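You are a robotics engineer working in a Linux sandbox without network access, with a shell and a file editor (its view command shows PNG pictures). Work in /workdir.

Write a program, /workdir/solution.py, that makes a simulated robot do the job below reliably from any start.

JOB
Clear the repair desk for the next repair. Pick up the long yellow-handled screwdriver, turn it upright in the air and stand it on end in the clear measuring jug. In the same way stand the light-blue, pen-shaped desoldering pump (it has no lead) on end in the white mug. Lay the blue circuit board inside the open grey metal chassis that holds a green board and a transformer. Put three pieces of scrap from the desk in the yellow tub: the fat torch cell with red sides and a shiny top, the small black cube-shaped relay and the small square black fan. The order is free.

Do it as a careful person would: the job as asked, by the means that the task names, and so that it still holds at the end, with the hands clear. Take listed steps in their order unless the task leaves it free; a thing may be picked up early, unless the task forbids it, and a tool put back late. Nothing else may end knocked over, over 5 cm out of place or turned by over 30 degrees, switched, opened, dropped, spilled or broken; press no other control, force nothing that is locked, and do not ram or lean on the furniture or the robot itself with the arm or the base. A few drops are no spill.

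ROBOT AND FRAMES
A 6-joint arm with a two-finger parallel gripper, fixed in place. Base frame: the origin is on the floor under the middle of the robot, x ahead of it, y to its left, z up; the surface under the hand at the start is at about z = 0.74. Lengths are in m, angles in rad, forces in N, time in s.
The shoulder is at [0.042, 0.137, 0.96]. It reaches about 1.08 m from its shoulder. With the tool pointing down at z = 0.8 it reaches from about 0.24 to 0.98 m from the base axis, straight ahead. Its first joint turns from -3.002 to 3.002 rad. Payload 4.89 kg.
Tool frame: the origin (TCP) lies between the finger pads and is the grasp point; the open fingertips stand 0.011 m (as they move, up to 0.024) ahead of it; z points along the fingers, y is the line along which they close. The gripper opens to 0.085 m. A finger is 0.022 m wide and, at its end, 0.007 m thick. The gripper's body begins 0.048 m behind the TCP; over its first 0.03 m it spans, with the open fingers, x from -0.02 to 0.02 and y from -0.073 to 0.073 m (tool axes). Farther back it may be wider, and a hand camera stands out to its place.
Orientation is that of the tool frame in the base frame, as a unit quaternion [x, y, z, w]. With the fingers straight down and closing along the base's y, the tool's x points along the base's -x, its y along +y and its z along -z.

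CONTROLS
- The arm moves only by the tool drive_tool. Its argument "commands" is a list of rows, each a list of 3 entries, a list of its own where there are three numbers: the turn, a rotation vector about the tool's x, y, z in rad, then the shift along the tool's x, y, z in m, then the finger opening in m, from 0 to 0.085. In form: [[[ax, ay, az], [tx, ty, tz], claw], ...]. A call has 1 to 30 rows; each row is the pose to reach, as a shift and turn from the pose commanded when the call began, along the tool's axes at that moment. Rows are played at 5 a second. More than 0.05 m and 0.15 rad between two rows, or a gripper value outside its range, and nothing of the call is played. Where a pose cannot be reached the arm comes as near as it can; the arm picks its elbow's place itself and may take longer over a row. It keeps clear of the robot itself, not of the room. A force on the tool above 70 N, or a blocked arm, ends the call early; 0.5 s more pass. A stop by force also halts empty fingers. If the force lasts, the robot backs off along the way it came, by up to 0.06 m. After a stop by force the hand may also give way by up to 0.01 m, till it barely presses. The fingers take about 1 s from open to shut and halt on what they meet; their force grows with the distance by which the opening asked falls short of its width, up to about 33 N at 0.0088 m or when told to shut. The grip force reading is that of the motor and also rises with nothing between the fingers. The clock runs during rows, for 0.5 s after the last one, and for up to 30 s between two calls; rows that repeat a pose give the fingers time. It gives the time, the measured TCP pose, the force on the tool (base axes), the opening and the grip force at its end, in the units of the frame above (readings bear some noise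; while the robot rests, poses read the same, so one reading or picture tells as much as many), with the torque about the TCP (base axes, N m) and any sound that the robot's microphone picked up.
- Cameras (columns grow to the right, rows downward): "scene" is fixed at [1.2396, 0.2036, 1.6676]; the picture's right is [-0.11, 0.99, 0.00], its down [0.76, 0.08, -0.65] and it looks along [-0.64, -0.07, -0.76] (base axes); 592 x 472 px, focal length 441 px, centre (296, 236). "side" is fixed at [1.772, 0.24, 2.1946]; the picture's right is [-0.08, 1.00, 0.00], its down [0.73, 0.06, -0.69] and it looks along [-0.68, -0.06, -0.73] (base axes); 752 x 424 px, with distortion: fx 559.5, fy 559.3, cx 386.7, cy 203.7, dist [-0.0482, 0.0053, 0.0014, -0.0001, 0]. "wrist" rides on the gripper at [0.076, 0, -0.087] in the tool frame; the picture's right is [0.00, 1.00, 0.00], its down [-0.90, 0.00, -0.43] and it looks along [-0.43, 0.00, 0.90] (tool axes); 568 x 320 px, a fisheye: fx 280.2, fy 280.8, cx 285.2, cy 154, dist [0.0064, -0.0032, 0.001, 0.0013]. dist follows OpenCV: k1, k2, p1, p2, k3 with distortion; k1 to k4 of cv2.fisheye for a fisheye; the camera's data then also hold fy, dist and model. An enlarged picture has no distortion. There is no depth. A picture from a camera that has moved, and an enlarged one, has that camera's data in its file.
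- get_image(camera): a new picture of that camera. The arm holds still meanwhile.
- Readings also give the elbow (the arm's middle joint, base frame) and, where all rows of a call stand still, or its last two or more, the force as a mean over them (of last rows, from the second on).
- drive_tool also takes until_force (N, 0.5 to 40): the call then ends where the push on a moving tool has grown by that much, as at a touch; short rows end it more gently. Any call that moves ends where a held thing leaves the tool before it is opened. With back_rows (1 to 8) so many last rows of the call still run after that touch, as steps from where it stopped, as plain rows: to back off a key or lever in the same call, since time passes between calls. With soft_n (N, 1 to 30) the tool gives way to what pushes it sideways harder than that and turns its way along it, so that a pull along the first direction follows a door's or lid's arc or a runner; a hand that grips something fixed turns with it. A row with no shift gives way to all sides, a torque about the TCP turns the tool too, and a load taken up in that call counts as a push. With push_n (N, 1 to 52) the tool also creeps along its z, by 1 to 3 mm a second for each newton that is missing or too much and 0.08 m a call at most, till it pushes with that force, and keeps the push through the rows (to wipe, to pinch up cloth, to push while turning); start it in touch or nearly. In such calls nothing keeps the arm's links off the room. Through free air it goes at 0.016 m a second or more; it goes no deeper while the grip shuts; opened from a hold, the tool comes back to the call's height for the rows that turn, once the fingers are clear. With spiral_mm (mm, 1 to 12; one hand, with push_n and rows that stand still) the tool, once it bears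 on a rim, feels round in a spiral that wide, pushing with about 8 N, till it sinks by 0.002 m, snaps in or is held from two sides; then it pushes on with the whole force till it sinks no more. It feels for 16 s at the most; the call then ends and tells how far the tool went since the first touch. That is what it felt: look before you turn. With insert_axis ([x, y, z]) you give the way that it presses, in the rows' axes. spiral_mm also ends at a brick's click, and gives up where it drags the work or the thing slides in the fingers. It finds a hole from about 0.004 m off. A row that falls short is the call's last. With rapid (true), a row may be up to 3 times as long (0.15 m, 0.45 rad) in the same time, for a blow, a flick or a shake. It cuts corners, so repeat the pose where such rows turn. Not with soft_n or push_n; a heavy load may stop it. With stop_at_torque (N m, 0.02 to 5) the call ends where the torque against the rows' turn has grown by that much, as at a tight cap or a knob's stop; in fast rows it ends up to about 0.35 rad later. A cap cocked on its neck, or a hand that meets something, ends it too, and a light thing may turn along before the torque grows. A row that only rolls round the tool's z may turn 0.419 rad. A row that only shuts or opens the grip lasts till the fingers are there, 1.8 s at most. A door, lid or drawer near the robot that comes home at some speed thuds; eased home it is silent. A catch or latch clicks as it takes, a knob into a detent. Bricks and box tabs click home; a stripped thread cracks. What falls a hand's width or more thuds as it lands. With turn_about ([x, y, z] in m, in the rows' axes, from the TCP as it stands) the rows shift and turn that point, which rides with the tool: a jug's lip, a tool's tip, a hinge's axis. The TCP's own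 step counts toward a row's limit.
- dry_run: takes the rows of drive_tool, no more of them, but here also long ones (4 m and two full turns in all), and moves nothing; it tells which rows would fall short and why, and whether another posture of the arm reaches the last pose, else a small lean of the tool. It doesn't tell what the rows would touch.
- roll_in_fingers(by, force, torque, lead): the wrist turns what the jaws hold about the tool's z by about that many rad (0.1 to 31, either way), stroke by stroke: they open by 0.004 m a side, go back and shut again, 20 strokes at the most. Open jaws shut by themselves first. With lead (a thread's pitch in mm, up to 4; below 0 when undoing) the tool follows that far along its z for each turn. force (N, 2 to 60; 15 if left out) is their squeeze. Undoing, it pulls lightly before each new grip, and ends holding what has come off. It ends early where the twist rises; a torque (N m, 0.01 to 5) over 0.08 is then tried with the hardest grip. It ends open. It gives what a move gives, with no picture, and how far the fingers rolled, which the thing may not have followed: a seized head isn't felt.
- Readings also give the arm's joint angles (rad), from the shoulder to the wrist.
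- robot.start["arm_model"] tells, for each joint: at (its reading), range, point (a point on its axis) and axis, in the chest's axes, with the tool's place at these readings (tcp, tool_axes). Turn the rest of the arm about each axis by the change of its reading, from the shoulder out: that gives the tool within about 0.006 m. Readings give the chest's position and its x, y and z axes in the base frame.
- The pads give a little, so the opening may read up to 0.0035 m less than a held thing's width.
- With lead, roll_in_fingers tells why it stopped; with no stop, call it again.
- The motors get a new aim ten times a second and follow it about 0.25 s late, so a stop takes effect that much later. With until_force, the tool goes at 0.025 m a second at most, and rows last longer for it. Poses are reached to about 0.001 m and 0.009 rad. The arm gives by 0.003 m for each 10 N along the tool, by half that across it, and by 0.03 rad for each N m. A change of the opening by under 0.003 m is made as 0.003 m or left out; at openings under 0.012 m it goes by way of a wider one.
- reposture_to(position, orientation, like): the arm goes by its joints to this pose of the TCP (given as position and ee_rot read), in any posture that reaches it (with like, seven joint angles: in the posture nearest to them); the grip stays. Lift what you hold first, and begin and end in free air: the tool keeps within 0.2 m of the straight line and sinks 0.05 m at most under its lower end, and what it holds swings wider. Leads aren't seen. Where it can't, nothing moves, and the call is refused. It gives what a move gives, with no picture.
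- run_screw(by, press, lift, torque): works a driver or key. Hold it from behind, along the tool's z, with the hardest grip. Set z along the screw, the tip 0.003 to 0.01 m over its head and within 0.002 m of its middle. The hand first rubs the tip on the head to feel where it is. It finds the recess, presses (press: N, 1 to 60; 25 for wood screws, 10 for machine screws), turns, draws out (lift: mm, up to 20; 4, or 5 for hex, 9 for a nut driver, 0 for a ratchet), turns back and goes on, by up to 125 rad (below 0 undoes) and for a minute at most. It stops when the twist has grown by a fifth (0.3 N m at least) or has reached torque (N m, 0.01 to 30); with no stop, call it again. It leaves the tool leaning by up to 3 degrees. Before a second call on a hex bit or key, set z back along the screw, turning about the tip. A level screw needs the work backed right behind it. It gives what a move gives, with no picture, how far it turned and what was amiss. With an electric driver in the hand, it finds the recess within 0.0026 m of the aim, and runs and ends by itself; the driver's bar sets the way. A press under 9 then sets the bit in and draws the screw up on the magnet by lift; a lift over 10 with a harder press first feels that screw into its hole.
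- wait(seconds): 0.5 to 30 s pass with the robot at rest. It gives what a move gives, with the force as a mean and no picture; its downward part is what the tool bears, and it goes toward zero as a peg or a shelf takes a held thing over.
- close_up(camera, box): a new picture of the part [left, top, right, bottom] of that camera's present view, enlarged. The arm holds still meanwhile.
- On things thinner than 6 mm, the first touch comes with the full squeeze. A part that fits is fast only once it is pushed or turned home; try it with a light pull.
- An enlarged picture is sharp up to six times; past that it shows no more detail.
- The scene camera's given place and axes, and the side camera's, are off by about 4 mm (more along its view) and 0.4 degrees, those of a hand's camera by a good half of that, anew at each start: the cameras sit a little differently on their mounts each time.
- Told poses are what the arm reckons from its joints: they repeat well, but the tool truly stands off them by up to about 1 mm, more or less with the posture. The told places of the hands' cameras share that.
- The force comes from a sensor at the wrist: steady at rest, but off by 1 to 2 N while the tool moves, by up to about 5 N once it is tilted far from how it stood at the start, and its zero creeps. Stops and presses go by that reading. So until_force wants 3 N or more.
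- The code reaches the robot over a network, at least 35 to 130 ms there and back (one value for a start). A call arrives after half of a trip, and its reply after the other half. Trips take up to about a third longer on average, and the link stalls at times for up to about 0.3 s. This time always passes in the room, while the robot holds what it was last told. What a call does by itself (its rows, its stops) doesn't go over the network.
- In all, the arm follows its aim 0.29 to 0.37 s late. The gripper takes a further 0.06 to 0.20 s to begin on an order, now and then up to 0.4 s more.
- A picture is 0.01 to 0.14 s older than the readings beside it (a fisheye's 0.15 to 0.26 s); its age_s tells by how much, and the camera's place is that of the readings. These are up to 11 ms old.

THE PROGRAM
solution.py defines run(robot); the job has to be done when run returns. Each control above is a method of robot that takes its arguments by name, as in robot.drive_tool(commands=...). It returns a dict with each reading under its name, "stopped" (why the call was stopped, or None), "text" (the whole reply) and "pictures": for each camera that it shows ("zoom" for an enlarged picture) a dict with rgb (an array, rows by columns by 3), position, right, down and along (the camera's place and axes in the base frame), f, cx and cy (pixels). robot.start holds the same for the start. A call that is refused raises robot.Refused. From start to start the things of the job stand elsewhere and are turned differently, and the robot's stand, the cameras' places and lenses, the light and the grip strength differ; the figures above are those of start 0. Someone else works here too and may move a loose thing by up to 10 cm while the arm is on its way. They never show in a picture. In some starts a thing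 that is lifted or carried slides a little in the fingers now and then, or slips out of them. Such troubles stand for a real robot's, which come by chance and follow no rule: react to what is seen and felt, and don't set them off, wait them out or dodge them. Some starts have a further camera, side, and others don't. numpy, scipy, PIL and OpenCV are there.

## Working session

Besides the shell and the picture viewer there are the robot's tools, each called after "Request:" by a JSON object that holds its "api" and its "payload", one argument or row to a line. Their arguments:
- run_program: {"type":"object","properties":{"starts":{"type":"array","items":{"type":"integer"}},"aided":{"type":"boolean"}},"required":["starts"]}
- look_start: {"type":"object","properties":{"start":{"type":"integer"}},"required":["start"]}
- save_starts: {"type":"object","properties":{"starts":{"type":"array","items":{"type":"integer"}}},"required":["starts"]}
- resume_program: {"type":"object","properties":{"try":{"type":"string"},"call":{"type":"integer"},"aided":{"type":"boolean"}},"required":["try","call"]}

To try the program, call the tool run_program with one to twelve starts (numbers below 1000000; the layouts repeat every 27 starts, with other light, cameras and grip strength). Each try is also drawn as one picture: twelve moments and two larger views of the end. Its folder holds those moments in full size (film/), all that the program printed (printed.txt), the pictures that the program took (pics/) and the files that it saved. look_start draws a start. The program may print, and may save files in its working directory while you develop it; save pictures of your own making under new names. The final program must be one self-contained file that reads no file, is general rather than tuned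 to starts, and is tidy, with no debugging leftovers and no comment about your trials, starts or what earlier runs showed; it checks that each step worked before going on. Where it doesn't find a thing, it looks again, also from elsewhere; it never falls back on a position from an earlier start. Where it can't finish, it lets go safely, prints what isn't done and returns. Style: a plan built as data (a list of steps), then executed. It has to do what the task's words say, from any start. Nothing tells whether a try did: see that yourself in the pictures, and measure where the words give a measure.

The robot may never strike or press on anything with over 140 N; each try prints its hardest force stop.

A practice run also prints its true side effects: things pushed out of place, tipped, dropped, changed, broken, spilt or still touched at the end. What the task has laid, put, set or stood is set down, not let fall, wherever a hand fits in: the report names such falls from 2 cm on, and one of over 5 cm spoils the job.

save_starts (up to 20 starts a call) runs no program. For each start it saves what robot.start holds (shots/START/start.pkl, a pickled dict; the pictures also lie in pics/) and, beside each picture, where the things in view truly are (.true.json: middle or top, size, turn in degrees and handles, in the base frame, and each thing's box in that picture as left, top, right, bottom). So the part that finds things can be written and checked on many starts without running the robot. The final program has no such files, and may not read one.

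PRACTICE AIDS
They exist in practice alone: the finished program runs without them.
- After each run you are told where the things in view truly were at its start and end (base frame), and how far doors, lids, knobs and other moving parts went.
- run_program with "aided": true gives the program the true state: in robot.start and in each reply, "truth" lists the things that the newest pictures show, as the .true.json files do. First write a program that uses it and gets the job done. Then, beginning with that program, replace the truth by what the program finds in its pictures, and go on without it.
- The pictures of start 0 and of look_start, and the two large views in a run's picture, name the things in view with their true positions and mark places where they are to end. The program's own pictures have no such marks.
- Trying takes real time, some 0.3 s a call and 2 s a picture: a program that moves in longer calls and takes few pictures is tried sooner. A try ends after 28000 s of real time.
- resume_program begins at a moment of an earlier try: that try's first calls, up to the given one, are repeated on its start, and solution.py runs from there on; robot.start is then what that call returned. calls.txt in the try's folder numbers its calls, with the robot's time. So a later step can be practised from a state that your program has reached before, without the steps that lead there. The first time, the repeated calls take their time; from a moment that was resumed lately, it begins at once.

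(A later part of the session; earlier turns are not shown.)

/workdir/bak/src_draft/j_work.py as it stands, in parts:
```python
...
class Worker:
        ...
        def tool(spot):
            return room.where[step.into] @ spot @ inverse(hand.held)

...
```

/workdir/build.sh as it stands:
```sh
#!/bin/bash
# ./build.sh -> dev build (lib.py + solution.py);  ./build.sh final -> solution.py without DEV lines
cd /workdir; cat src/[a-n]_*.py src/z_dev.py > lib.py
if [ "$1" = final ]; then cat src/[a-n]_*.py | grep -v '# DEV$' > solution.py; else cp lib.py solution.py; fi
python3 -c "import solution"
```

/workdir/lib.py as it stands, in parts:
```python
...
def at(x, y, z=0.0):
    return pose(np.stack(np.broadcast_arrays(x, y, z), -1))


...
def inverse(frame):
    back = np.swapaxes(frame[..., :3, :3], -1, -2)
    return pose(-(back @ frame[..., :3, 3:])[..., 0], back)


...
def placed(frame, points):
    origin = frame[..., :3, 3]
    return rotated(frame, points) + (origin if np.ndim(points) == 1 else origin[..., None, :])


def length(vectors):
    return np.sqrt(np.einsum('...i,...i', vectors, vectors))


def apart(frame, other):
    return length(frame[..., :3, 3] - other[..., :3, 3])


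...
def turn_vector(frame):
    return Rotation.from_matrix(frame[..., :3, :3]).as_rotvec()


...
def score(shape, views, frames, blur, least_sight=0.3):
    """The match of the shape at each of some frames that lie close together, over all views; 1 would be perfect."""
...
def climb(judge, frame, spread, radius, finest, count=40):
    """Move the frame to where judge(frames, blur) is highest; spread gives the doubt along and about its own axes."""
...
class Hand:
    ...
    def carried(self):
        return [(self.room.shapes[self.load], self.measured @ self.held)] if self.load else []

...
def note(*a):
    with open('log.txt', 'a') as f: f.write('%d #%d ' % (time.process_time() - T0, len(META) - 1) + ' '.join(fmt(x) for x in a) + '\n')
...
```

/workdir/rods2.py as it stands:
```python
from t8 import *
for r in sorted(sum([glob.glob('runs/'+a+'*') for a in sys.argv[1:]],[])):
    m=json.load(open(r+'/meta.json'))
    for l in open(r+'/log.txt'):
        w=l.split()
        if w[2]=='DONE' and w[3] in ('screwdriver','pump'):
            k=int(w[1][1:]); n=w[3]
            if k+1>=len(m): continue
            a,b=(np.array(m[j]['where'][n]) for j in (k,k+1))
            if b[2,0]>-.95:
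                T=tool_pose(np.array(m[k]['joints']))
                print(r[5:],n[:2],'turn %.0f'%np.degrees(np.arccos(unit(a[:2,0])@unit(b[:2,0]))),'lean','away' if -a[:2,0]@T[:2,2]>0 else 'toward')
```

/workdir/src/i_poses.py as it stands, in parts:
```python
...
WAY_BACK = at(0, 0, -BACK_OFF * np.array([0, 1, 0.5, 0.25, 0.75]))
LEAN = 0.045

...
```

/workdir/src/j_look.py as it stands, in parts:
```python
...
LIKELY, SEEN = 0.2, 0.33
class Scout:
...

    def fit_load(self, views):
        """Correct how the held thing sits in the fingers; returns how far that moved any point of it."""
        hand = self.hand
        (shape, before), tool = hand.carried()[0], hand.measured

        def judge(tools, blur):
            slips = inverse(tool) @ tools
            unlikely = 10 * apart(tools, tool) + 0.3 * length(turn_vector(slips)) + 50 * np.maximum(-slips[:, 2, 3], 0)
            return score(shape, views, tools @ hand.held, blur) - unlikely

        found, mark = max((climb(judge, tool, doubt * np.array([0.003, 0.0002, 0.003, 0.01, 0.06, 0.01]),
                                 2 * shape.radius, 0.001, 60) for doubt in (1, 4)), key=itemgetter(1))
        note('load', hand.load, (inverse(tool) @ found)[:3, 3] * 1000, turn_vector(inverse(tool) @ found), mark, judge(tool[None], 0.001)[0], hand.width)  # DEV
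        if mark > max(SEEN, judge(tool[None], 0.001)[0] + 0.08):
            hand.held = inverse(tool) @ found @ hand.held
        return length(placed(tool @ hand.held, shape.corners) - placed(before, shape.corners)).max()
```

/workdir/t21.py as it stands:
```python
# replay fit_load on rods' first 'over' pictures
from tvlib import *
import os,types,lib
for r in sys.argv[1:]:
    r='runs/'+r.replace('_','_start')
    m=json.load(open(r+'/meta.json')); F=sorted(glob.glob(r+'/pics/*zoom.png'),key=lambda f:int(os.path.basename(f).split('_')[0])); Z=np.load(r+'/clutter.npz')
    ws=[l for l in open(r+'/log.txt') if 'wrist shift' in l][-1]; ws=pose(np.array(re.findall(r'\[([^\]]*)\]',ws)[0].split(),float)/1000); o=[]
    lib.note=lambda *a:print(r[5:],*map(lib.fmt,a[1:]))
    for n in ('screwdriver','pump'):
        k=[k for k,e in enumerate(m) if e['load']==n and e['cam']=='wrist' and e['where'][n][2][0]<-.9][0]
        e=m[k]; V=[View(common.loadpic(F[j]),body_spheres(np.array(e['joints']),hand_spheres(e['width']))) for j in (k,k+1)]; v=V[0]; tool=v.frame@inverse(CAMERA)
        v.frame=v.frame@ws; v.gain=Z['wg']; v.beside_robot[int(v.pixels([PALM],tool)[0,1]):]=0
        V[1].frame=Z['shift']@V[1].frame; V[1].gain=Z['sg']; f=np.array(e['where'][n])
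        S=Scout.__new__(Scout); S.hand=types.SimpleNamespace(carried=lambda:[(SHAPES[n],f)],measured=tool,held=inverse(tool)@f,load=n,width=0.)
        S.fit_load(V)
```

```bash
cd /workdir && cat > /tmp/e1.py <<'EOF'
s=open('src/j_look.py').read()
a=s.index('    def fit_load')
s=s[:a]+'''    def fit_load(self, views):
        """Correct how the held thing sits in the fingers; returns how far that moved any point of it.

        The fixed camera, whose aim is less exact, tells only how the thing is turned.
        """
        hand, views = self.hand, [copy(view) for view in views]
        (shape, before), tool = hand.carried()[0], hand.measured

        def judge(some, tools, blur):
            unlikely = 10 * apart(tools, tool) + 0.3 * length(turn_vector(inverse(tool) @ tools))
            return score(shape, some, tools @ hand.held, blur) - unlikely

        def best(some, *spread):
            return max((climb(partial(judge, some), tool, doubt * np.array(spread), 2 * shape.radius, 0.001, 60)
                        for doubt in (1, 4)), key=itemgetter(1))

        for view in views[1:]:
            view.frame = at(*(tool - best([view], 0.002, 0.002, 0.002, 0, 0.03, 0)[0])[:2, 3]) @ view.frame
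        found, mark = best(views, 0.003, 0.0002, 0.003, 0.01, 0.06, 0.01)
        note('load', hand.load, (inverse(tool) @ found)[:3, 3] * 1000, turn_vector(inverse(tool) @ found), mark, judge(views, tool[None], 0.001)[0], hand.width)  # DEV
        if mark > max(SEEN, judge(views, tool[None], 0.001)[0] + 0.08):
            hand.held = inverse(tool) @ found @ hand.held
        return length(placed(tool @ hand.held, shape.corners) - placed(before, shape.corners)).max()

'''
open('src/j_look.py','w').write(s)
EOF
python /tmp/e1.py; ./build.sh; awk 'length>120 && !/# DEV$/' src/[a-n]_*.py
python t21.py $(ls -d runs/02[6-9]* | grep -v 027_start1009 | sed 's/runs.//; s/start//') | sed 's/_start/_/; s/screwdriver/sc/; s/0\././g; s/ .000$//' | python -c "
import sys,re,numpy as np
A=[]
for l in sys.stdin:
    B=[np.array(b.split(),float) for b in re.findall(r'\[([^\]]*)\]',l)]; A.append(np.r_[B[0],B[1]])
    if np.abs(B[0]).max()>3 or abs(B[1]).max()>.025 or '1024' in l: print(l.strip())
A=np.array(A); print(A.mean(0).round(3),A.std(0).round(3))"
```

```text
026_1002 sc [-1.217 -1.290 -1.708] [-.010 .045 .014] .536 .367
026_1005 sc [.844 1.159 1.305] [-.017 -.029 -.016] .603 .494
027_1010 pump [2.538 1.146 2.905] [-.054 -.048 -.047] .633 .314
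027_1012 sc [.100 .780 .364] [.016 .040 .007] .595 .539
027_1015 sc [.117 .407 .172] [-.002 .036 -.005] .693 .562
027_1015 pump [-.731 1.561 .003] [-.053 .012 .015] .510 .262
028_1009 sc [-.195 -.086 .304] [.018 -.033 .024] .610 .516
028_1010 pump [-2.156 -.725 1.261] [-.030 .032 .031] .650 .444
028_1020 pump [.923 -1.000 .374] [-.004 -.136 .039] .542 .291
028_1024 sc [-.688 -.107 -.431] [.007 -.009 -.005] .737 .642
028_1024 pump [-.393 -1.234 .381] [.017 -.012 .017] .638 .529
028_1025 pump [-.458 .024 -1.648] [.015 .034 -.006] .621 .542
029_1024 sc [.218 .169 -.068] [-.001 -.015 -.027] .737 .566
029_1024 pump [.457 -1.223 1.302] [.018 -.023 .016] .603 .490
029_1027 pump [2.250 .437 .884] [-.005 .031 -.015] .673 .564
029_1051 sc [.108 .025 -.074] [-.000 .027 .006] .590 .533
[ 0.134  0.052  0.175 -0.002 -0.001 -0.001] [0.791 0.682 0.747 0.013 0.023 0.013]
```

```bash
cd /workdir && sed -i 's/^LEAN = 0.045/LEAN = 0.05/' src/i_poses.py && ./build.sh
```

```text
(no output)
```

Request:
{"api": "run_program", "payload": {
  "starts": [1032,1033,1034,1035,1036,1037,1038,1039,1040,1041]
}}

```text
start 1032: the program ran to its end; ended at 449 s after 193 calls; force stops 0; side effects: none; picture: runs/035_start1032/film.png
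truly, at the start (base frame, m): red torch cell middle [0.395, 0.341, 0.771], turned -45.0 degrees; flat cell tub middle [0.673, -0.286, 0.78], turned 135.0 degrees; blunt flat screwdriver middle [0.492, 0.239, 0.75], turned -86.0 degrees; jug top [0.771, -0.082, 0.744], turned -90.0 degrees; desoldering pump middle [0.3, 0.326, 0.75], turned -98.0 degrees; test mug top [0.38, -0.033, 0.747], turned 103.0 degrees; circuit board middle [0.79, -0.439, 0.747], turned -112.0 degrees; open receiver chassis middle [0.427, -0.243, 0.772], turned -6.0 degrees; relay middle [0.801, -0.325, 0.752], turned -105.0 degrees; salvaged fan middle [1.048, -0.312, 0.75], turned -92.0 degrees; ring choke middle [0.522, -0.409, 0.747], turned 94.0 degrees; yellow clamp lamp top switch middle [0.745, -0.435, 1.153], turned to -0.0 degrees (shut 0.0, open 44.0); thick copper wire spool middle [0.573, -0.517, 0.77], turned -41.0 degrees; circuit board middle [0.407, -0.632, 0.747], turned 0.0 degrees; speaker driver middle [0.655, -0.447, 0.757], turned -129.0 degrees
truly, at the end (base frame, m): red torch cell middle [0.652, -0.285, 0.795], turned -169.0 degrees; flat cell tub middle [0.673, -0.286, 0.78], turned 135.0 degrees; blunt flat screwdriver middle [0.77, -0.033, 0.844], turned -92.0 degrees; jug top [0.771, -0.082, 0.744], turned -90.0 degrees; desoldering pump middle [0.382, -0.008, 0.837], turned -95.0 degrees; circuit board middle [0.482, -0.299, 0.751], turned 75.0 degrees; open receiver chassis middle [0.427, -0.243, 0.772], turned -6.0 degrees; relay middle [0.686, -0.293, 0.776], turned -88.0 degrees; salvaged fan middle [0.678, -0.276, 0.754], turned 126.0 degrees; yellow clamp lamp top switch middle [0.745, -0.435, 1.153], turned to -0.0 degrees (shut 0.0, open 44.0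)
truly, parts that move: yellow clamp lamp top switch turns from 0 (shut) to 44 (open) degrees: -0 at the start, -0 to -0 on the way, -0 at the end; capacitor tester test button slides from 0 (shut) to 3 (open) mm: -0 at the start, -0 to -0 on the way, -0 at the end; remote tester power switch turns from 0 (shut) to 44 (open) degrees: -0 at the start, -0 to -0 on the way, -0 at the end; second salvaged fan rotor turns from 0 (shut) to 360 (open) degrees: 0 at the start, -1.2 to 0 on the way, -1.2 at the end; open-backed remote power button slides from 0 (shut) to 3 (open) mm: -0 at the start, -0 to -0 on the way, -0 at the end; repair desk right drawer slides from 0 (shut) to 390 (open) mm: 0 at the start, 0 to 0 on the way, 0 at the end; bench power supply power switch turns from 0 (shut) to 44 (open) degrees: -0 at the start, -0 to -0 on the way, -0 at the end; capacitor discharger discharge button slides from 0 (shut) to 3 (open) mm: -0 at the start, -0 to -0 on the way, -0 at the end

start 1033: the program ran to its end; ended at 453 s after 198 calls; force stops 0; side effects: none; picture: runs/035_start1033/film.png
truly, at the start (base frame, m): red torch cell middle [0.242, 0.584, 0.771], turned 129.0 degrees; flat cell tub middle [0.585, -0.038, 0.78], turned 70.0 degrees; blunt flat screwdriver middle [0.264, 0.328, 0.75], turned -3.0 degrees; jug top [0.671, 0.168, 0.744], turned -90.0 degrees; desoldering pump middle [0.33, 0.585, 0.75], turned -71.0 degrees; circuit board middle [0.728, -0.111, 0.747], turned 72.0 degrees; open receiver chassis middle [0.36, 0.015, 0.772], turned -82.0 degrees; relay middle [0.752, -0.003, 0.752], turned -93.0 degrees; salvaged fan middle [0.842, -0.015, 0.75], turned 109.0 degrees; test mug middle [0.32, 0.232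, 0.787], turned -90.0 degrees; yellow penlight cell middle [0.496, 0.484, 0.759], turned -152.0 degrees; pliers middle [0.457, 0.274, 0.748], turned -90.0 degrees; open-backed remote middle [0.52, 0.44, 0.751], turned -152.0 degrees; open-backed remote power button middle [0.553, 0.378, 0.764], slid to -0.0 (shut 0.0, open 0.003); relay middle [0.57, 0.57, 0.752], turned -70.0 degrees; stubby screwdriver middle [0.54, 0.25, 0.756], turned -80.0 degrees
truly, at the end (base frame, m): red torch cell middle [0.572, -0.078, 0.775], turned 21.0 degrees; flat cell tub middle [0.585, -0.038, 0.78], turned 70.0 degrees; blunt flat screwdriver middle [0.703, 0.142, 0.845], turned 141.0 degrees; jug top [0.671, 0.168, 0.744], turned -90.0 degrees; desoldering pump middle [0.321, 0.276, 0.837], turned -95.0 degrees; test mug top [0.32, 0.25, 0.747], turned -90.0 degrees; circuit board middle [0.329, 0.002, 0.767], turned 43.0 degrees; open receiver chassis middle [0.36, 0.015, 0.772], turned -82.0 degrees; relay middle [0.573, -0.013, 0.776], turned 165.0 degrees; salvaged fan middle [0.592, -0.03, 0.754], turned -31.0 degrees
truly, parts that move: open-backed remote power button slides from 0 (shut) to 3 (open) mm: -0 at the start, -0 to -0 on the way, -0 at the end; capacitor tester test button slides from 0 (shut) to 3 (open) mm: -0 at the start, -0 to -0 on the way, -0 at the end; yellow clamp lamp top switch turns from 0 (shut) to 44 (open) degrees: -0 at the start, -0 to -0 on the way, -0 at the end; second salvaged fan rotor turns from 0 (shut) to 360 (open) degrees: 0 at the start, 0 to 0.7 on the way, 0.3 at the end; repair desk right drawer slides from 0 (shut) to 390 (open) mm: 0 at the start, 0 to 0 on the way, 0 at the end; capacitor discharger discharge button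 slides from 0 (shut) to 3 (open) mm: -0 at the start, -0 to -0 on the way, -0 at the end; remote tester power switch turns from 0 (shut) to 44 (open) degrees: -0 at the start, -0 to -0 on the way, -0 at the end

start 1034: the program ran to its end; ended at 583 s after 257 calls; force stops 0; side effects: none; picture: runs/035_start1034/film.png
truly, at the start (base frame, m): red torch cell middle [0.371, -0.003, 0.771], turned -156.0 degrees; flat cell tub middle [0.62, -0.494, 0.78], turned 75.0 degrees; blunt flat screwdriver middle [0.369, -0.09, 0.75], turned 180.0 degrees; jug top [0.721, -0.282, 0.744], turned -90.0 degrees; desoldering pump middle [0.306, 0.086, 0.75], turned 172.0 degrees; test mug top [0.33, -0.208, 0.747], turned 48.0 degrees; circuit board middle [0.87, -0.372, 0.747], turned -73.0 degrees; open receiver chassis middle [0.41, -0.435, 0.772], turned -82.0 degrees; relay middle [0.938, -0.176, 0.752], turned -114.0 degrees; salvaged fan middle [0.957, -0.494, 0.75], turned -19.0 degrees; relay middle [0.62, 0.12, 0.752], turned -70.0 degrees; yellow penlight cell middle [0.546, 0.035, 0.759], turned -152.0 degrees; blue torch cell middle [0.67, 0.27, 0.771], turned -90.0 degrees; medium capacitor middle [0.7, 0.095, 0.76], turned -90.0 degrees; open-backed remote middle [0.57, -0.01, 0.751], turned -152.0 degrees; large capacitor middle [0.71, 0.04, 0.762], turned -90.0 degrees
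truly, at the end (base frame, m): red torch cell middle [0.621, -0.49, 0.78], turned 74.0 degrees; flat cell tub middle [0.62, -0.494, 0.78], turned 75.0 degrees; blunt flat screwdriver middle [0.762, -0.272, 0.845], turned -168.0 degrees; jug top [0.721, -0.282, 0.744], turned -90.0 degrees; desoldering pump middle [0.351, -0.194, 0.837], turned -159.0 degrees; circuit board middle [0.366, -0.509, 0.751], turned -75.0 degrees; open receiver chassis middle [0.41, -0.435, 0.772], turned -82.0 degrees; relay middle [0.607, -0.535, 0.774], turned -110.0 degrees; salvaged fan middle [0.633, -0.505, 0.754], turned -14.0 degrees
truly, parts that move: bench power supply voltage knob turns from -90 (shut) to 90 (open) degrees: -90 at the start, -90 to -90 on the way, -90 at the end; capacitor tester test button slides from 0 (shut) to 3 (open) mm: -0 at the start, -0 to -0 on the way, -0 at the end; bench power supply power switch turns from 0 (shut) to 44 (open) degrees: -0 at the start, -0 to -0 on the way, -0 at the end; yellow clamp lamp top switch turns from 0 (shut) to 44 (open) degrees: -0 at the start, -0 to -0 on the way, -0 at the end; second salvaged fan rotor turns from 0 (shut) to 360 (open) degrees: 0 at the start, -0.3 to 0 on the way, -0.3 at the end; remote tester power switch turns from 0 (shut) to 44 (open) degrees: -0 at the start, -0 to -0 on the way, -0 at the end; open-backed remote power button slides from 0 (shut) to 3 (open) mm: -0 at the start, -0 to -0 on the way, -0 at the end; repair desk right drawer slides from 0 (shut) to 390 (open) mm: 0 at the start, 0 to 0 on the way, 0 at the end

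start 1035: the program ran to its end; ended at 372 s after 175 calls; force stops 0; side effects: none; picture: runs/035_start1035/film.png
truly, at the start (base frame, m): red torch cell middle [0.265, 0.37, 0.771], turned 41.0 degrees; flat cell tub middle [0.764, 0.223, 0.78], turned 43.0 degrees; blunt flat screwdriver middle [0.289, 0.303, 0.75], turned -135.0 degrees; jug top [0.673, 0.417, 0.744], turned -45.0 degrees; desoldering pump middle [0.099, 0.49, 0.75], turned 55.0 degrees; circuit board middle [0.748, 0.604, 0.747], turned 169.0 degrees; open receiver chassis middle [0.562, 0.089, 0.772], turned -37.0 degrees; relay middle [0.875, 0.271, 0.752], turned 117.0 degrees; salvaged fan middle [0.892, 0.368, 0.75], turned -121.0 degrees; yellow clamp lamp top switch middle [0.905, 0.149, 1.153], turned to -0.0 degrees (shut 0.0, open 44.0); ring choke middle [0.728, 0.01, 0.747], turned 139.0 degrees; speaker driver middle [0.85, 0.077, 0.757], turned -84.0 degrees; measuring jug middle [0.683, 0.406, 0.812], turned -45.0 degrees; thick copper wire spool middle [0.842, -0.03, 0.77], turned 4.0 degrees
truly, at the end (base frame, m): red torch cell middle [0.796, 0.249, 0.792], turned -90.0 degrees; flat cell tub middle [0.764, 0.223, 0.78], turned 43.0 degrees; blunt flat screwdriver middle [0.712, 0.401, 0.845], turned 158.0 degrees; jug top [0.673, 0.417, 0.744], turned -45.0 degrees; desoldering pump middle [0.306, 0.156, 0.837], turned 73.0 degrees; test mug top [0.31, 0.181, 0.747], turned -135.0 degrees; circuit board middle [0.579, 0.012, 0.751], turned -135.0 degrees; open receiver chassis middle [0.562, 0.089, 0.772], turned -37.0 degrees; relay middle [0.746, 0.219, 0.776], turned 169.0 degrees; salvaged fan middle [0.763, 0.214, 0.754], turned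 -138.0 degrees; yellow clamp lamp top switch middle [0.905, 0.149, 1.153], turned to -0.0 degrees (shut 0.0, open 44.0)
truly, parts that move: yellow clamp lamp top switch turns from 0 (shut) to 44 (open) degrees: -0 at the start, -0 to -0 on the way, -0 at the end; capacitor tester test button slides from 0 (shut) to 3 (open) mm: -0 at the start, -0 to -0 on the way, -0 at the end; bench power supply power switch turns from 0 (shut) to 44 (open) degrees: -0 at the start, -0 to -0 on the way, -0 at the end; remote tester power switch turns from 0 (shut) to 44 (open) degrees: -0 at the start, -0 to -0 on the way, -0 at the end; open-backed remote power button slides from 0 (shut) to 3 (open) mm: -0 at the start, -0 to -0 on the way, -0 at the end; capacitor discharger discharge button slides from 0 (shut) to 3 (open) mm: -0 at the start, -0 to -0 on the way, -0 at the end; second salvaged fan rotor turns from 0 (shut) to 360 (open) degrees: -0 at the start, -5.7 to -0 on the way, -5.7 at the end; repair desk right drawer slides from 0 (shut) to 390 (open) mm: 0 at the start, 0 to 0 on the way, 0 at the end

start 1036: the program ran to its end; ended at 388 s after 175 calls; force stops 0; side effects: none; picture: runs/035_start1036/film.png
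truly, at the start (base frame, m): red torch cell middle [0.39, -0.141, 0.771], turned 77.0 degrees; flat cell tub middle [0.278, -0.739, 0.78], turned -104.0 degrees; blunt flat screwdriver middle [0.339, -0.254, 0.75], turned 135.0 degrees; jug top [0.452, -0.638, 0.744], turned -135.0 degrees; desoldering pump middle [0.51, -0.03, 0.75], turned 33.0 degrees; circuit board middle [0.248, -0.937, 0.747], turned 48.0 degrees; open receiver chassis middle [0.106, -0.544, 0.772], turned -46.0 degrees; relay middle [0.499, -0.925, 0.752], turned -148.0 degrees; salvaged fan middle [0.6, -0.751, 0.75], turned -137.0 degrees; measuring jug middle [0.442, -0.648, 0.812], turned -135.0 degrees; remote tester power switch middle [0.464, -0.52, 0.771], turned to -0.0 degrees (shut 0.0, open 44.0); stubby screwdriver middle [0.417, -0.488, 0.756], turned -125.0 degrees; remote tester middle [0.509, -0.544, 0.777], turned -160.0 degrees; pliers middle [0.376, -0.412, 0.748], turned -135.0 degrees; open-backed remote power button middle [0.517, -0.406, 0.764], slid to -0.0 (shut 0.0, open 0.003); open-backed remote middle [0.537, -0.339, 0.751], turned 163.0 degrees
truly, at the end (base frame, m): red torch cell middle [0.255, -0.718, 0.794], turned -49.0 degrees; flat cell tub middle [0.278, -0.739, 0.78], turned -104.0 degrees; blunt flat screwdriver middle [0.485, -0.664, 0.845], turned 131.0 degrees; jug top [0.452, -0.638, 0.744], turned -135.0 degrees; desoldering pump middle [0.145, -0.283, 0.837], turned 12.0 degrees; test mug top [0.17, -0.276, 0.747], turned 46.0 degrees; circuit board middle [0.111, -0.623, 0.751], turned 36.0 degrees; open receiver chassis middle [0.106, -0.544, 0.772], turned -46.0 degrees; relay middle [0.269, -0.774, 0.756], turned 164.0 degrees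; salvaged fan middle [0.29, -0.736, 0.754], turned -105.0 degrees
truly, parts that move: remote tester power switch turns from 0 (shut) to 44 (open) degrees: -0 at the start, -0 to -0 on the way, -0 at the end; open-backed remote power button slides from 0 (shut) to 3 (open) mm: -0 at the start, -0 to -0 on the way, -0 at the end; yellow clamp lamp top switch turns from 0 (shut) to 44 (open) degrees: -0 at the start, -0 to -0 on the way, -0 at the end; capacitor tester test button slides from 0 (shut) to 3 (open) mm: -0 at the start, -0 to -0 on the way, -0 at the end; bench power supply power switch turns from 0 (shut) to 44 (open) degrees: -0 at the start, -0 to -0 on the way, -0 at the end; bench power supply voltage knob turns from -90 (shut) to 90 (open) degrees: -90 at the start, -90 to -90 on the way, -90 at the end; second salvaged fan rotor turns from 0 (shut) to 360 (open) degrees: -0 at the start, -0 to -0 on the way, -0 at the end; capacitor discharger discharge button slides from 0 (shut) to 3 (open) mm: -0 at the start, -0 to -0 on the way, -0 at the end

start 1037: the program ran to its end; ended at 431 s after 198 calls; force stops 0; side effects: none; picture: runs/035_start1037/film.png
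truly, at the start (base frame, m): red torch cell middle [0.03, 0.585, 0.771], turned -166.0 degrees; flat cell tub middle [0.699, 0.31, 0.78], turned 6.0 degrees; blunt flat screwdriver middle [0.193, 0.253, 0.75], turned 120.0 degrees; jug top [0.61, 0.463, 0.744], turned 46.0 degrees; desoldering pump middle [0.009, 0.464, 0.75], turned -28.0 degrees; test mug top [0.234, 0.354, 0.747], turned 129.0 degrees; circuit board middle [0.856, 0.433, 0.747], turned -39.0 degrees; open receiver chassis middle [0.436, 0.117, 0.772], turned 133.0 degrees; relay middle [0.578, 0.643, 0.752], turned 86.0 degrees; salvaged fan middle [0.74, 0.607, 0.75], turned -20.0 degrees; open-backed remote power button middle [0.371, 0.552, 0.764], slid to -0.0 (shut 0.0, open 0.003); remote tester power switch middle [0.484, 0.499, 0.771], turned to -0.0 degrees (shut 0.0, open 44.0); remote tester middle [0.509, 0.544, 0.777], turned -70.0 degrees; stubby screwdriver middle [0.453, 0.453, 0.756], turned -35.0 degrees; open-backed remote middle [0.304, 0.573, 0.751], turned -107.0 degrees; pliers middle [0.377, 0.411, 0.748], turned -45.0 degrees
truly, at the end (base frame, m): red torch cell middle [0.659, 0.303, 0.775], turned 125.0 degrees; flat cell tub middle [0.699, 0.31, 0.78], turned 7.0 degrees; blunt flat screwdriver middle [0.611, 0.471, 0.83], turned -83.0 degrees; jug top [0.61, 0.463, 0.744], turned 46.0 degrees; desoldering pump middle [0.241, 0.329, 0.836], turned 106.0 degrees; test mug top [0.234, 0.354, 0.747], turned 129.0 degrees; circuit board middle [0.474, 0.07, 0.768], turned -116.0 degrees; open receiver chassis middle [0.436, 0.117, 0.772], turned 133.0 degrees; relay middle [0.716, 0.31, 0.776], turned -155.0 degrees; salvaged fan middle [0.705, 0.314, 0.754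], turned -75.0 degrees
truly, parts that move: open-backed remote power button slides from 0 (shut) to 3 (open) mm: -0 at the start, -0 to -0 on the way, -0 at the end; remote tester power switch turns from 0 (shut) to 44 (open) degrees: -0 at the start, -0 to -0 on the way, -0 at the end; yellow clamp lamp top switch turns from 0 (shut) to 44 (open) degrees: -0 at the start, -0 to -0 on the way, -0 at the end; capacitor tester test button slides from 0 (shut) to 3 (open) mm: -0 at the start, -0 to -0 on the way, -0 at the end; second salvaged fan rotor turns from 0 (shut) to 360 (open) degrees: -0 at the start, -1 to -0 on the way, -1 at the end; capacitor discharger discharge button slides from 0 (shut) to 3 (open) mm: -0 at the start, -0 to -0 on the way, -0 at the end; repair desk right drawer slides from 0 (shut) to 390 (open) mm: 0 at the start, 0 to 0 on the way, 0 at the end

start 1038: the program ran to its end; ended at 397 s after 180 calls; force stops 0; side effects: none; picture: runs/035_start1038/film.png
truly, at the start (base frame, m): red torch cell middle [0.143, 0.645, 0.771], turned 151.0 degrees; flat cell tub middle [0.69, 0.276, 0.78], turned 115.0 degrees; blunt flat screwdriver middle [0.183, 0.339, 0.75], turned -135.0 degrees; jug top [0.602, 0.436, 0.744], turned 45.0 degrees; desoldering pump middle [0.075, 0.507, 0.75], turned -104.0 degrees; circuit board middle [0.746, 0.397, 0.747], turned 50.0 degrees; open receiver chassis middle [0.423, 0.113, 0.772], turned 40.0 degrees; relay middle [0.752, 0.554, 0.752], turned 19.0 degrees; salvaged fan middle [0.868, 0.535, 0.75], turned -54.0 degrees; yellow penlight cell middle [0.22, 0.552, 0.759], turned -107.0 degrees; open-backed remote middle [0.269, 0.537, 0.751], turned -107.0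 degrees; open-backed remote power button middle [0.336, 0.517, 0.764], slid to -0.0 (shut 0.0, open 0.003); relay middle [0.212, 0.665, 0.752], turned -25.0 degrees; pliers middle [0.342, 0.376, 0.748], turned -45.0 degrees; test mug middle [0.289, 0.282, 0.787], turned 179.0 degrees; reservoir capacitor middle [0.364, 0.626, 0.765], turned -45.0 degrees
truly, at the end (base frame, m): red torch cell middle [0.666, 0.3, 0.775], turned -17.0 degrees; flat cell tub middle [0.69, 0.276, 0.78], turned 115.0 degrees; blunt flat screwdriver middle [0.647, 0.433, 0.845], turned 174.0 degrees; jug top [0.603, 0.433, 0.744], turned 49.0 degrees; desoldering pump middle [0.297, 0.305, 0.837], turned -59.0 degrees; circuit board middle [0.498, 0.111, 0.751], turned -53.0 degrees; open receiver chassis middle [0.423, 0.113, 0.772], turned 40.0 degrees; relay middle [0.698, 0.261, 0.776], turned 82.0 degrees; salvaged fan middle [0.697, 0.263, 0.754], turned -41.0 degrees
truly, parts that move: open-backed remote power button slides from 0 (shut) to 3 (open) mm: -0 at the start, -0 to -0 on the way, -0 at the end; bench power supply power switch turns from 0 (shut) to 44 (open) degrees: -0 at the start, -0 to -0 on the way, -0 at the end; capacitor tester test button slides from 0 (shut) to 3 (open) mm: -0 at the start, -0 to -0 on the way, -0 at the end; bench power supply voltage knob turns from -90 (shut) to 90 (open) degrees: -90 at the start, -90 to -90 on the way, -90 at the end; yellow clamp lamp top switch turns from 0 (shut) to 44 (open) degrees: -0 at the start, -0 to -0 on the way, -0 at the end; second salvaged fan rotor turns from 0 (shut) to 360 (open) degrees: -0 at the start, -0 to 0.1 on the way, 0.1 at the end; remote tester power switch turns from 0 (shut) to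 44 (open) degrees: -0 at the start, -0 to -0 on the way, -0 at the end; repair desk right drawer slides from 0 (shut) to 390 (open) mm: 0 at the start, 0 to 0 on the way, 0 at the end

start 1039: the program ran to its end; ended at 398 s after 180 calls; force stops 0; side effects: none; picture: runs/035_start1039/film.png
truly, at the start (base frame, m): red torch cell middle [0.285, 0.354, 0.771], turned -177.0 degrees; flat cell tub middle [0.694, 0.174, 0.78], turned -42.0 degrees; blunt flat screwdriver middle [0.223, 0.312, 0.75], turned -53.0 degrees; jug top [0.638, 0.381, 0.744], turned -45.0 degrees; desoldering pump middle [0.022, 0.406, 0.75], turned -54.0 degrees; test mug top [0.297, 0.129, 0.747], turned 25.0 degrees; circuit board middle [0.835, 0.291, 0.747], turned 27.0 degrees; open receiver chassis middle [0.496, 0.069, 0.772], turned -137.0 degrees; relay middle [0.697, 0.58, 0.752], turned 75.0 degrees; salvaged fan middle [0.962, 0.459, 0.75], turned 179.0 degrees; yellow clamp lamp top switch middle [0.869, 0.113, 1.153], turned to -0.0 degrees (shut 0.0, open 44.0); ring choke middle [0.693, -0.026, 0.747], turned 139.0 degrees; thick copper wire spool middle [0.806, -0.066, 0.77], turned 4.0 degrees; speaker driver middle [0.814, 0.041, 0.757], turned -84.0 degrees
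truly, at the end (base frame, m): red torch cell middle [0.664, 0.196, 0.775], turned 165.0 degrees; flat cell tub middle [0.694, 0.174, 0.78], turned -42.0 degrees; blunt flat screwdriver middle [0.633, 0.396, 0.828], turned -35.0 degrees; jug top [0.638, 0.381, 0.744], turned -45.0 degrees; desoldering pump middle [0.292, 0.154, 0.837], turned -78.0 degrees; test mug top [0.297, 0.129, 0.747], turned 25.0 degrees; circuit board middle [0.527, 0.083, 0.768], turned 101.0 degrees; open receiver chassis middle [0.496, 0.069, 0.772], turned -137.0 degrees; relay middle [0.705, 0.163, 0.776], turned -90.0 degrees; salvaged fan middle [0.697, 0.162, 0.754], turned -128.0 degrees; yellow clamp lamp top switch middle [0.869, 0.113, 1.153], turned to -0.0 degrees (shut 0.0, open 44.0)
truly, parts that move: yellow clamp lamp top switch turns from 0 (shut) to 44 (open) degrees: -0 at the start, -0 to -0 on the way, -0 at the end; capacitor tester test button slides from 0 (shut) to 3 (open) mm: -0 at the start, -0 to -0 on the way, -0 at the end; bench power supply power switch turns from 0 (shut) to 44 (open) degrees: -0 at the start, -0 to -0 on the way, -0 at the end; bench power supply voltage knob turns from -90 (shut) to 90 (open) degrees: -90 at the start, -90 to -90 on the way, -90 at the end; remote tester power switch turns from 0 (shut) to 44 (open) degrees: -0 at the start, -0 to -0 on the way, -0 at the end; second salvaged fan rotor turns from 0 (shut) to 360 (open) degrees: -0 at the start, -0 to 1.4 on the way, 0.7 at the end; open-backed remote power button slides from 0 (shut) to 3 (open) mm: -0 at the start, -0 to -0 on the way, -0 at the end; repair desk right drawer slides from 0 (shut) to 390 (open) mm: 0 at the start, 0 to 0 on the way, 0 at the end

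start 1040: the program ran to its end; ended at 479 s after 222 calls; force stops 0; side effects: none; picture: runs/035_start1040/film.png
truly, at the start (base frame, m): red torch cell middle [0.244, 0.555, 0.771], turned -46.0 degrees; flat cell tub middle [0.604, -0.029, 0.78], turned 48.0 degrees; blunt flat screwdriver middle [0.23, 0.41, 0.75], turned 102.0 degrees; jug top [0.671, 0.168, 0.744], turned -90.0 degrees; desoldering pump middle [0.307, 0.486, 0.75], turned 100.0 degrees; test mug top [0.336, 0.336, 0.747], turned -87.0 degrees; circuit board middle [0.806, -0.032, 0.747], turned 172.0 degrees; open receiver chassis middle [0.36, 0.015, 0.772], turned -82.0 degrees; relay middle [0.783, 0.211, 0.752], turned -168.0 degrees; salvaged fan middle [0.947, 0.02, 0.75], turned 103.0 degrees; yellow clamp lamp top switch middle [0.644, -0.185, 1.153], turned to -0.0 degrees (shut 0.0, open 44.0); speaker driver middle [0.555, -0.197, 0.757], turned -129.0 degrees; thick copper wire spool middle [0.473, -0.267, 0.77], turned -41.0 degrees; medium capacitor middle [0.561, -0.291, 0.76], turned 46.0 degrees; ring choke middle [0.422, -0.159, 0.747], turned 94.0 degrees; dead steam cleaner middle [0.86, -0.222, 0.907], turned -90.0 degrees
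truly, at the end (base frame, m): red torch cell middle [0.577, -0.055, 0.775], turned 142.0 degrees; flat cell tub middle [0.604, -0.029, 0.78], turned 48.0 degrees; blunt flat screwdriver middle [0.712, 0.162, 0.845], turned -178.0 degrees; jug top [0.671, 0.168, 0.744], turned -90.0 degrees; desoldering pump middle [0.326, 0.312, 0.837], turned 66.0 degrees; circuit board middle [0.321, 0.013, 0.768], turned 85.0 degrees; open receiver chassis middle [0.36, 0.015, 0.772], turned -82.0 degrees; relay middle [0.592, 0.0, 0.773], turned 144.0 degrees; salvaged fan middle [0.617, -0.029, 0.754], turned 139.0 degrees; yellow clamp lamp top switch middle [0.644, -0.185, 1.153], turned to -0.0 degrees (shut 0.0, open 44.0)
truly, parts that move: yellow clamp lamp top switch turns from 0 (shut) to 44 (open) degrees: -0 at the start, -0 to -0 on the way, -0 at the end; capacitor tester test button slides from 0 (shut) to 3 (open) mm: -0 at the start, -0 to -0 on the way, -0 at the end; bench power supply power switch turns from 0 (shut) to 44 (open) degrees: -0 at the start, -0 to -0 on the way, -0 at the end; remote tester power switch turns from 0 (shut) to 44 (open) degrees: -0 at the start, -0 to -0 on the way, -0 at the end; open-backed remote power button slides from 0 (shut) to 3 (open) mm: -0 at the start, -0 to -0 on the way, -0 at the end; second salvaged fan rotor turns from 0 (shut) to 360 (open) degrees: -0 at the start, -0 to -0 on the way, -0 at the end; repair desk right drawer slides from 0 (shut) to 390 (open) mm: 0 at the start, 0 to 0 on the way, 0 at the end; capacitor discharger discharge button slides from 0 (shut) to 3 (open) mm: -0 at the start, -0 to -0 on the way, -0 at the end

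start 1041: the program ran to its end; ended at 435 s after 190 calls; force stops 0; side effects: none; picture: runs/035_start1041/film.png
truly, at the start (base frame, m): red torch cell middle [0.245, 0.483, 0.771], turned 119.0 degrees; flat cell tub middle [0.768, 0.206, 0.78], turned 29.0 degrees; blunt flat screwdriver middle [0.18, 0.416, 0.75], turned -23.0 degrees; jug top [0.697, 0.335, 0.744], turned -134.0 degrees; desoldering pump middle [0.013, 0.452, 0.75], turned -57.0 degrees; test mug top [0.304, 0.187, 0.747], turned 87.0 degrees; circuit board middle [0.772, 0.513, 0.747], turned -132.0 degrees; open receiver chassis middle [0.562, 0.088, 0.772], turned -37.0 degrees; relay middle [0.697, 0.544, 0.752], turned 97.0 degrees; salvaged fan middle [0.977, 0.433, 0.75], turned -29.0 degrees; test mug middle [0.305, 0.205, 0.787], turned 87.0 degrees; pliers middle [0.448, 0.34, 0.748], turned -45.0 degrees; stubby screwdriver middle [0.523, 0.382, 0.756], turned -35.0 degrees; measuring jug middle [0.687, 0.325, 0.812], turned -134.0 degrees; remote tester power switch middle [0.555, 0.429, 0.771], turned to -0.0 degrees (shut 0.0, open 44.0); open-backed remote power button middle [0.442, 0.482, 0.764], slid to -0.0 (shut 0.0, open 0.003)
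truly, at the end (base frame, m): red torch cell middle [0.803, 0.226, 0.775], turned 164.0 degrees; flat cell tub middle [0.768, 0.206, 0.78], turned 29.0 degrees; blunt flat screwdriver middle [0.662, 0.359, 0.845], turned -36.0 degrees; jug top [0.697, 0.335, 0.744], turned -134.0 degrees; desoldering pump middle [0.301, 0.212, 0.837], turned -89.0 degrees; test mug top [0.304, 0.187, 0.747], turned 87.0 degrees; circuit board middle [0.575, 0.012, 0.755], turned -50.0 degrees; open receiver chassis middle [0.562, 0.088, 0.772], turned -37.0 degrees; relay middle [0.76, 0.194, 0.776], turned 145.0 degrees; salvaged fan middle [0.759, 0.205, 0.754], turned -58.0 degrees
truly, parts that move: remote tester power switch turns from 0 (shut) to 44 (open) degrees: -0 at the start, -0 to -0 on the way, -0 at the end; open-backed remote power button slides from 0 (shut) to 3 (open) mm: -0 at the start, -0 to -0 on the way, -0 at the end; yellow clamp lamp top switch turns from 0 (shut) to 44 (open) degrees: -0 at the start, -0 to -0 on the way, -0 at the end; capacitor tester test button slides from 0 (shut) to 3 (open) mm: -0 at the start, -0 to -0 on the way, -0 at the end; bench power supply power switch turns from 0 (shut) to 44 (open) degrees: -0 at the start, -0 to -0 on the way, -0 at the end; capacitor discharger discharge button slides from 0 (shut) to 3 (open) mm: -0 at the start, -0 to -0 on the way, -0 at the end; second salvaged fan rotor turns from 0 (shut) to 360 (open) degrees: 0 at the start, -0.7 to 0 on the way, -0.7 at the end
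```

```bash
cd /workdir; rm -rf bak/src_ctx8_2; cp -r src bak/src_ctx8_2; python lg.py 035 2>&1 | cut -c1-130 | grep -v " grasp "; python rods2.py 035
```

```text
== 035_start1032 lean 0.050 bo131 fa227 ce280 re328 sc385 pu442
#26 SLIDE fan inf .852 [-.054 .072]
#29 slid [.100 -1.200 .300]
== 035_start1033 lean 0.050 bo116 fa171 ce262 re318 sc394 pu448
#22 track chassis [1] [-1.124 -.727] .429
#39 stop 205.5 row 6: the held thing left the tool [-1.200 -.800 -.400] [.246 .585 .971] .000
#39 SETBACK 207.1 the cell slipped out of the fingers
#46 track tub [1] [-2.037 -6.0] .774
#55 load relay [-.806 -4.4 .330] [.027 -.142 -.033] .523 .283 .022
#67 track jug [2] [.289 -.376] .420
#69 track jug [2] [.057 .161] .417
== 035_start1034 lean 0.050 bo175 fa232 ce384 re437 sc522 pu576
#20 stop 94.5 row 5: the held thing left the tool [-.500 .300 -.800] [.870 -.372 .810] .015
#20 SETBACK 96.1 the board slipped out of the fingers
#26 load board [-1.527 1.256 5.1] [-.008 .074 -.009] .600 .495 .054
#27 down .025 [.000 .600 -.900]
#47 stop 261.4 row 9: the held thing left the tool [.100 .700 -.500] [.391 -.010 .866] .000
#47 SETBACK 263.0 the cell slipped out of the fingers
#53 stop 294.1 row 7: the held thing left the tool [.600 .700 -.900] [.347 -.081 .831] .000
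#53 SETBACK 295.7 the cell slipped out of the fingers
#58 stop 329.8 row 7: the held thing left the tool [-.700 -.700 -.100] [.363 -.013 .829] .000
#58 SETBACK 331.4 the cell slipped out of the fingers
#81 stop 464.8 row 8: the held thing left the tool [-.300 .500 -.100] [.458 -.094 .838] .000
#81 SETBACK 466.4 the screwdriver slipped out of the fingers
== 035_start1035 lean 0.050 bo122 fa169 ce222 re267 sc317 pu367
#40 down .007 [.600 .500 .500]
== 035_start1036 lean 0.050 bo126 fa175 ce227 re272 sc325 pu379

== 035_start1037 lean 0.050 bo118 fa170 ce223 re274 sc365 pu426
#31 load fan [-1.784 .395 1.686] [.018 -.000 -.106] .509 .445 .060
#49 load relay [-1.197 -1.256 3.8] [-.000 -.160 -.007] .687 .426 .030
#57 stop 301.1 row 5: the held thing left the tool [-.200 -1.100 -.500] [.250 .174 .814] .000
#57 SETBACK 302.7 the screwdriver slipped out of the fingers
#79 load pump [2.511 .825 4.0] [-.017 -.059 -.021] .666 .353 .019
== 035_start1038 lean 0.050 bo132 fa188 ce241 re285 sc340 pu391
#18 near board 2 [[[.746 .397] .493]]
#22 load board [1.124 .531 -.045] [.082 -.006 -.002] .532 .393 .054
#53 near jug 1 [[[.605 .436] .483] [[.687 .291] .301]]
#59 load screwdriver [.426 -.053 -.390] [-.001 -.081 -.008] .652 .452 .024
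== 035_start1039 lean 0.050 bo129 fa180 ce229 re279 sc337 pu392
#23 load board [3.1 -.068 5.2] [-.011 .013 .016] .440 .164 .054
#44 done? cell .420 [.026 .000 .015] [.281 -.075 .957]
== 035_start1040 lean 0.050 bo116 fa202 ce254 re299 sc394 pu472
#16 near chassis 1 [[[.361 .015] .494]]
#29 track fan [1] [-3.0 -.421] .112
#29 SETBACK 144.5 the fan has been moved
#55 load relay [.031 .413 .903] [.012 -.084 .028] .643 .530 .022
#60 SLIDE screwdriver inf .000 [-.002 .090]
#63 slid [.000 .000 .400]
#79 track pump [1] [-2.401 -1.380] .039
#79 SETBACK 424.5 the pump has been moved
== 035_start1041 lean 0.050 bo120 fa209 ce266 re313 sc373 pu429
#22 track chassis [1] [-1.238 -1.258] .423
#26 SLIDE fan inf .444 [-.089 .016]
#29 slid [-.600 .000 -.700]
035_start1037 sc turn 22 lean away
035_start1039 sc turn 12 lean toward
```

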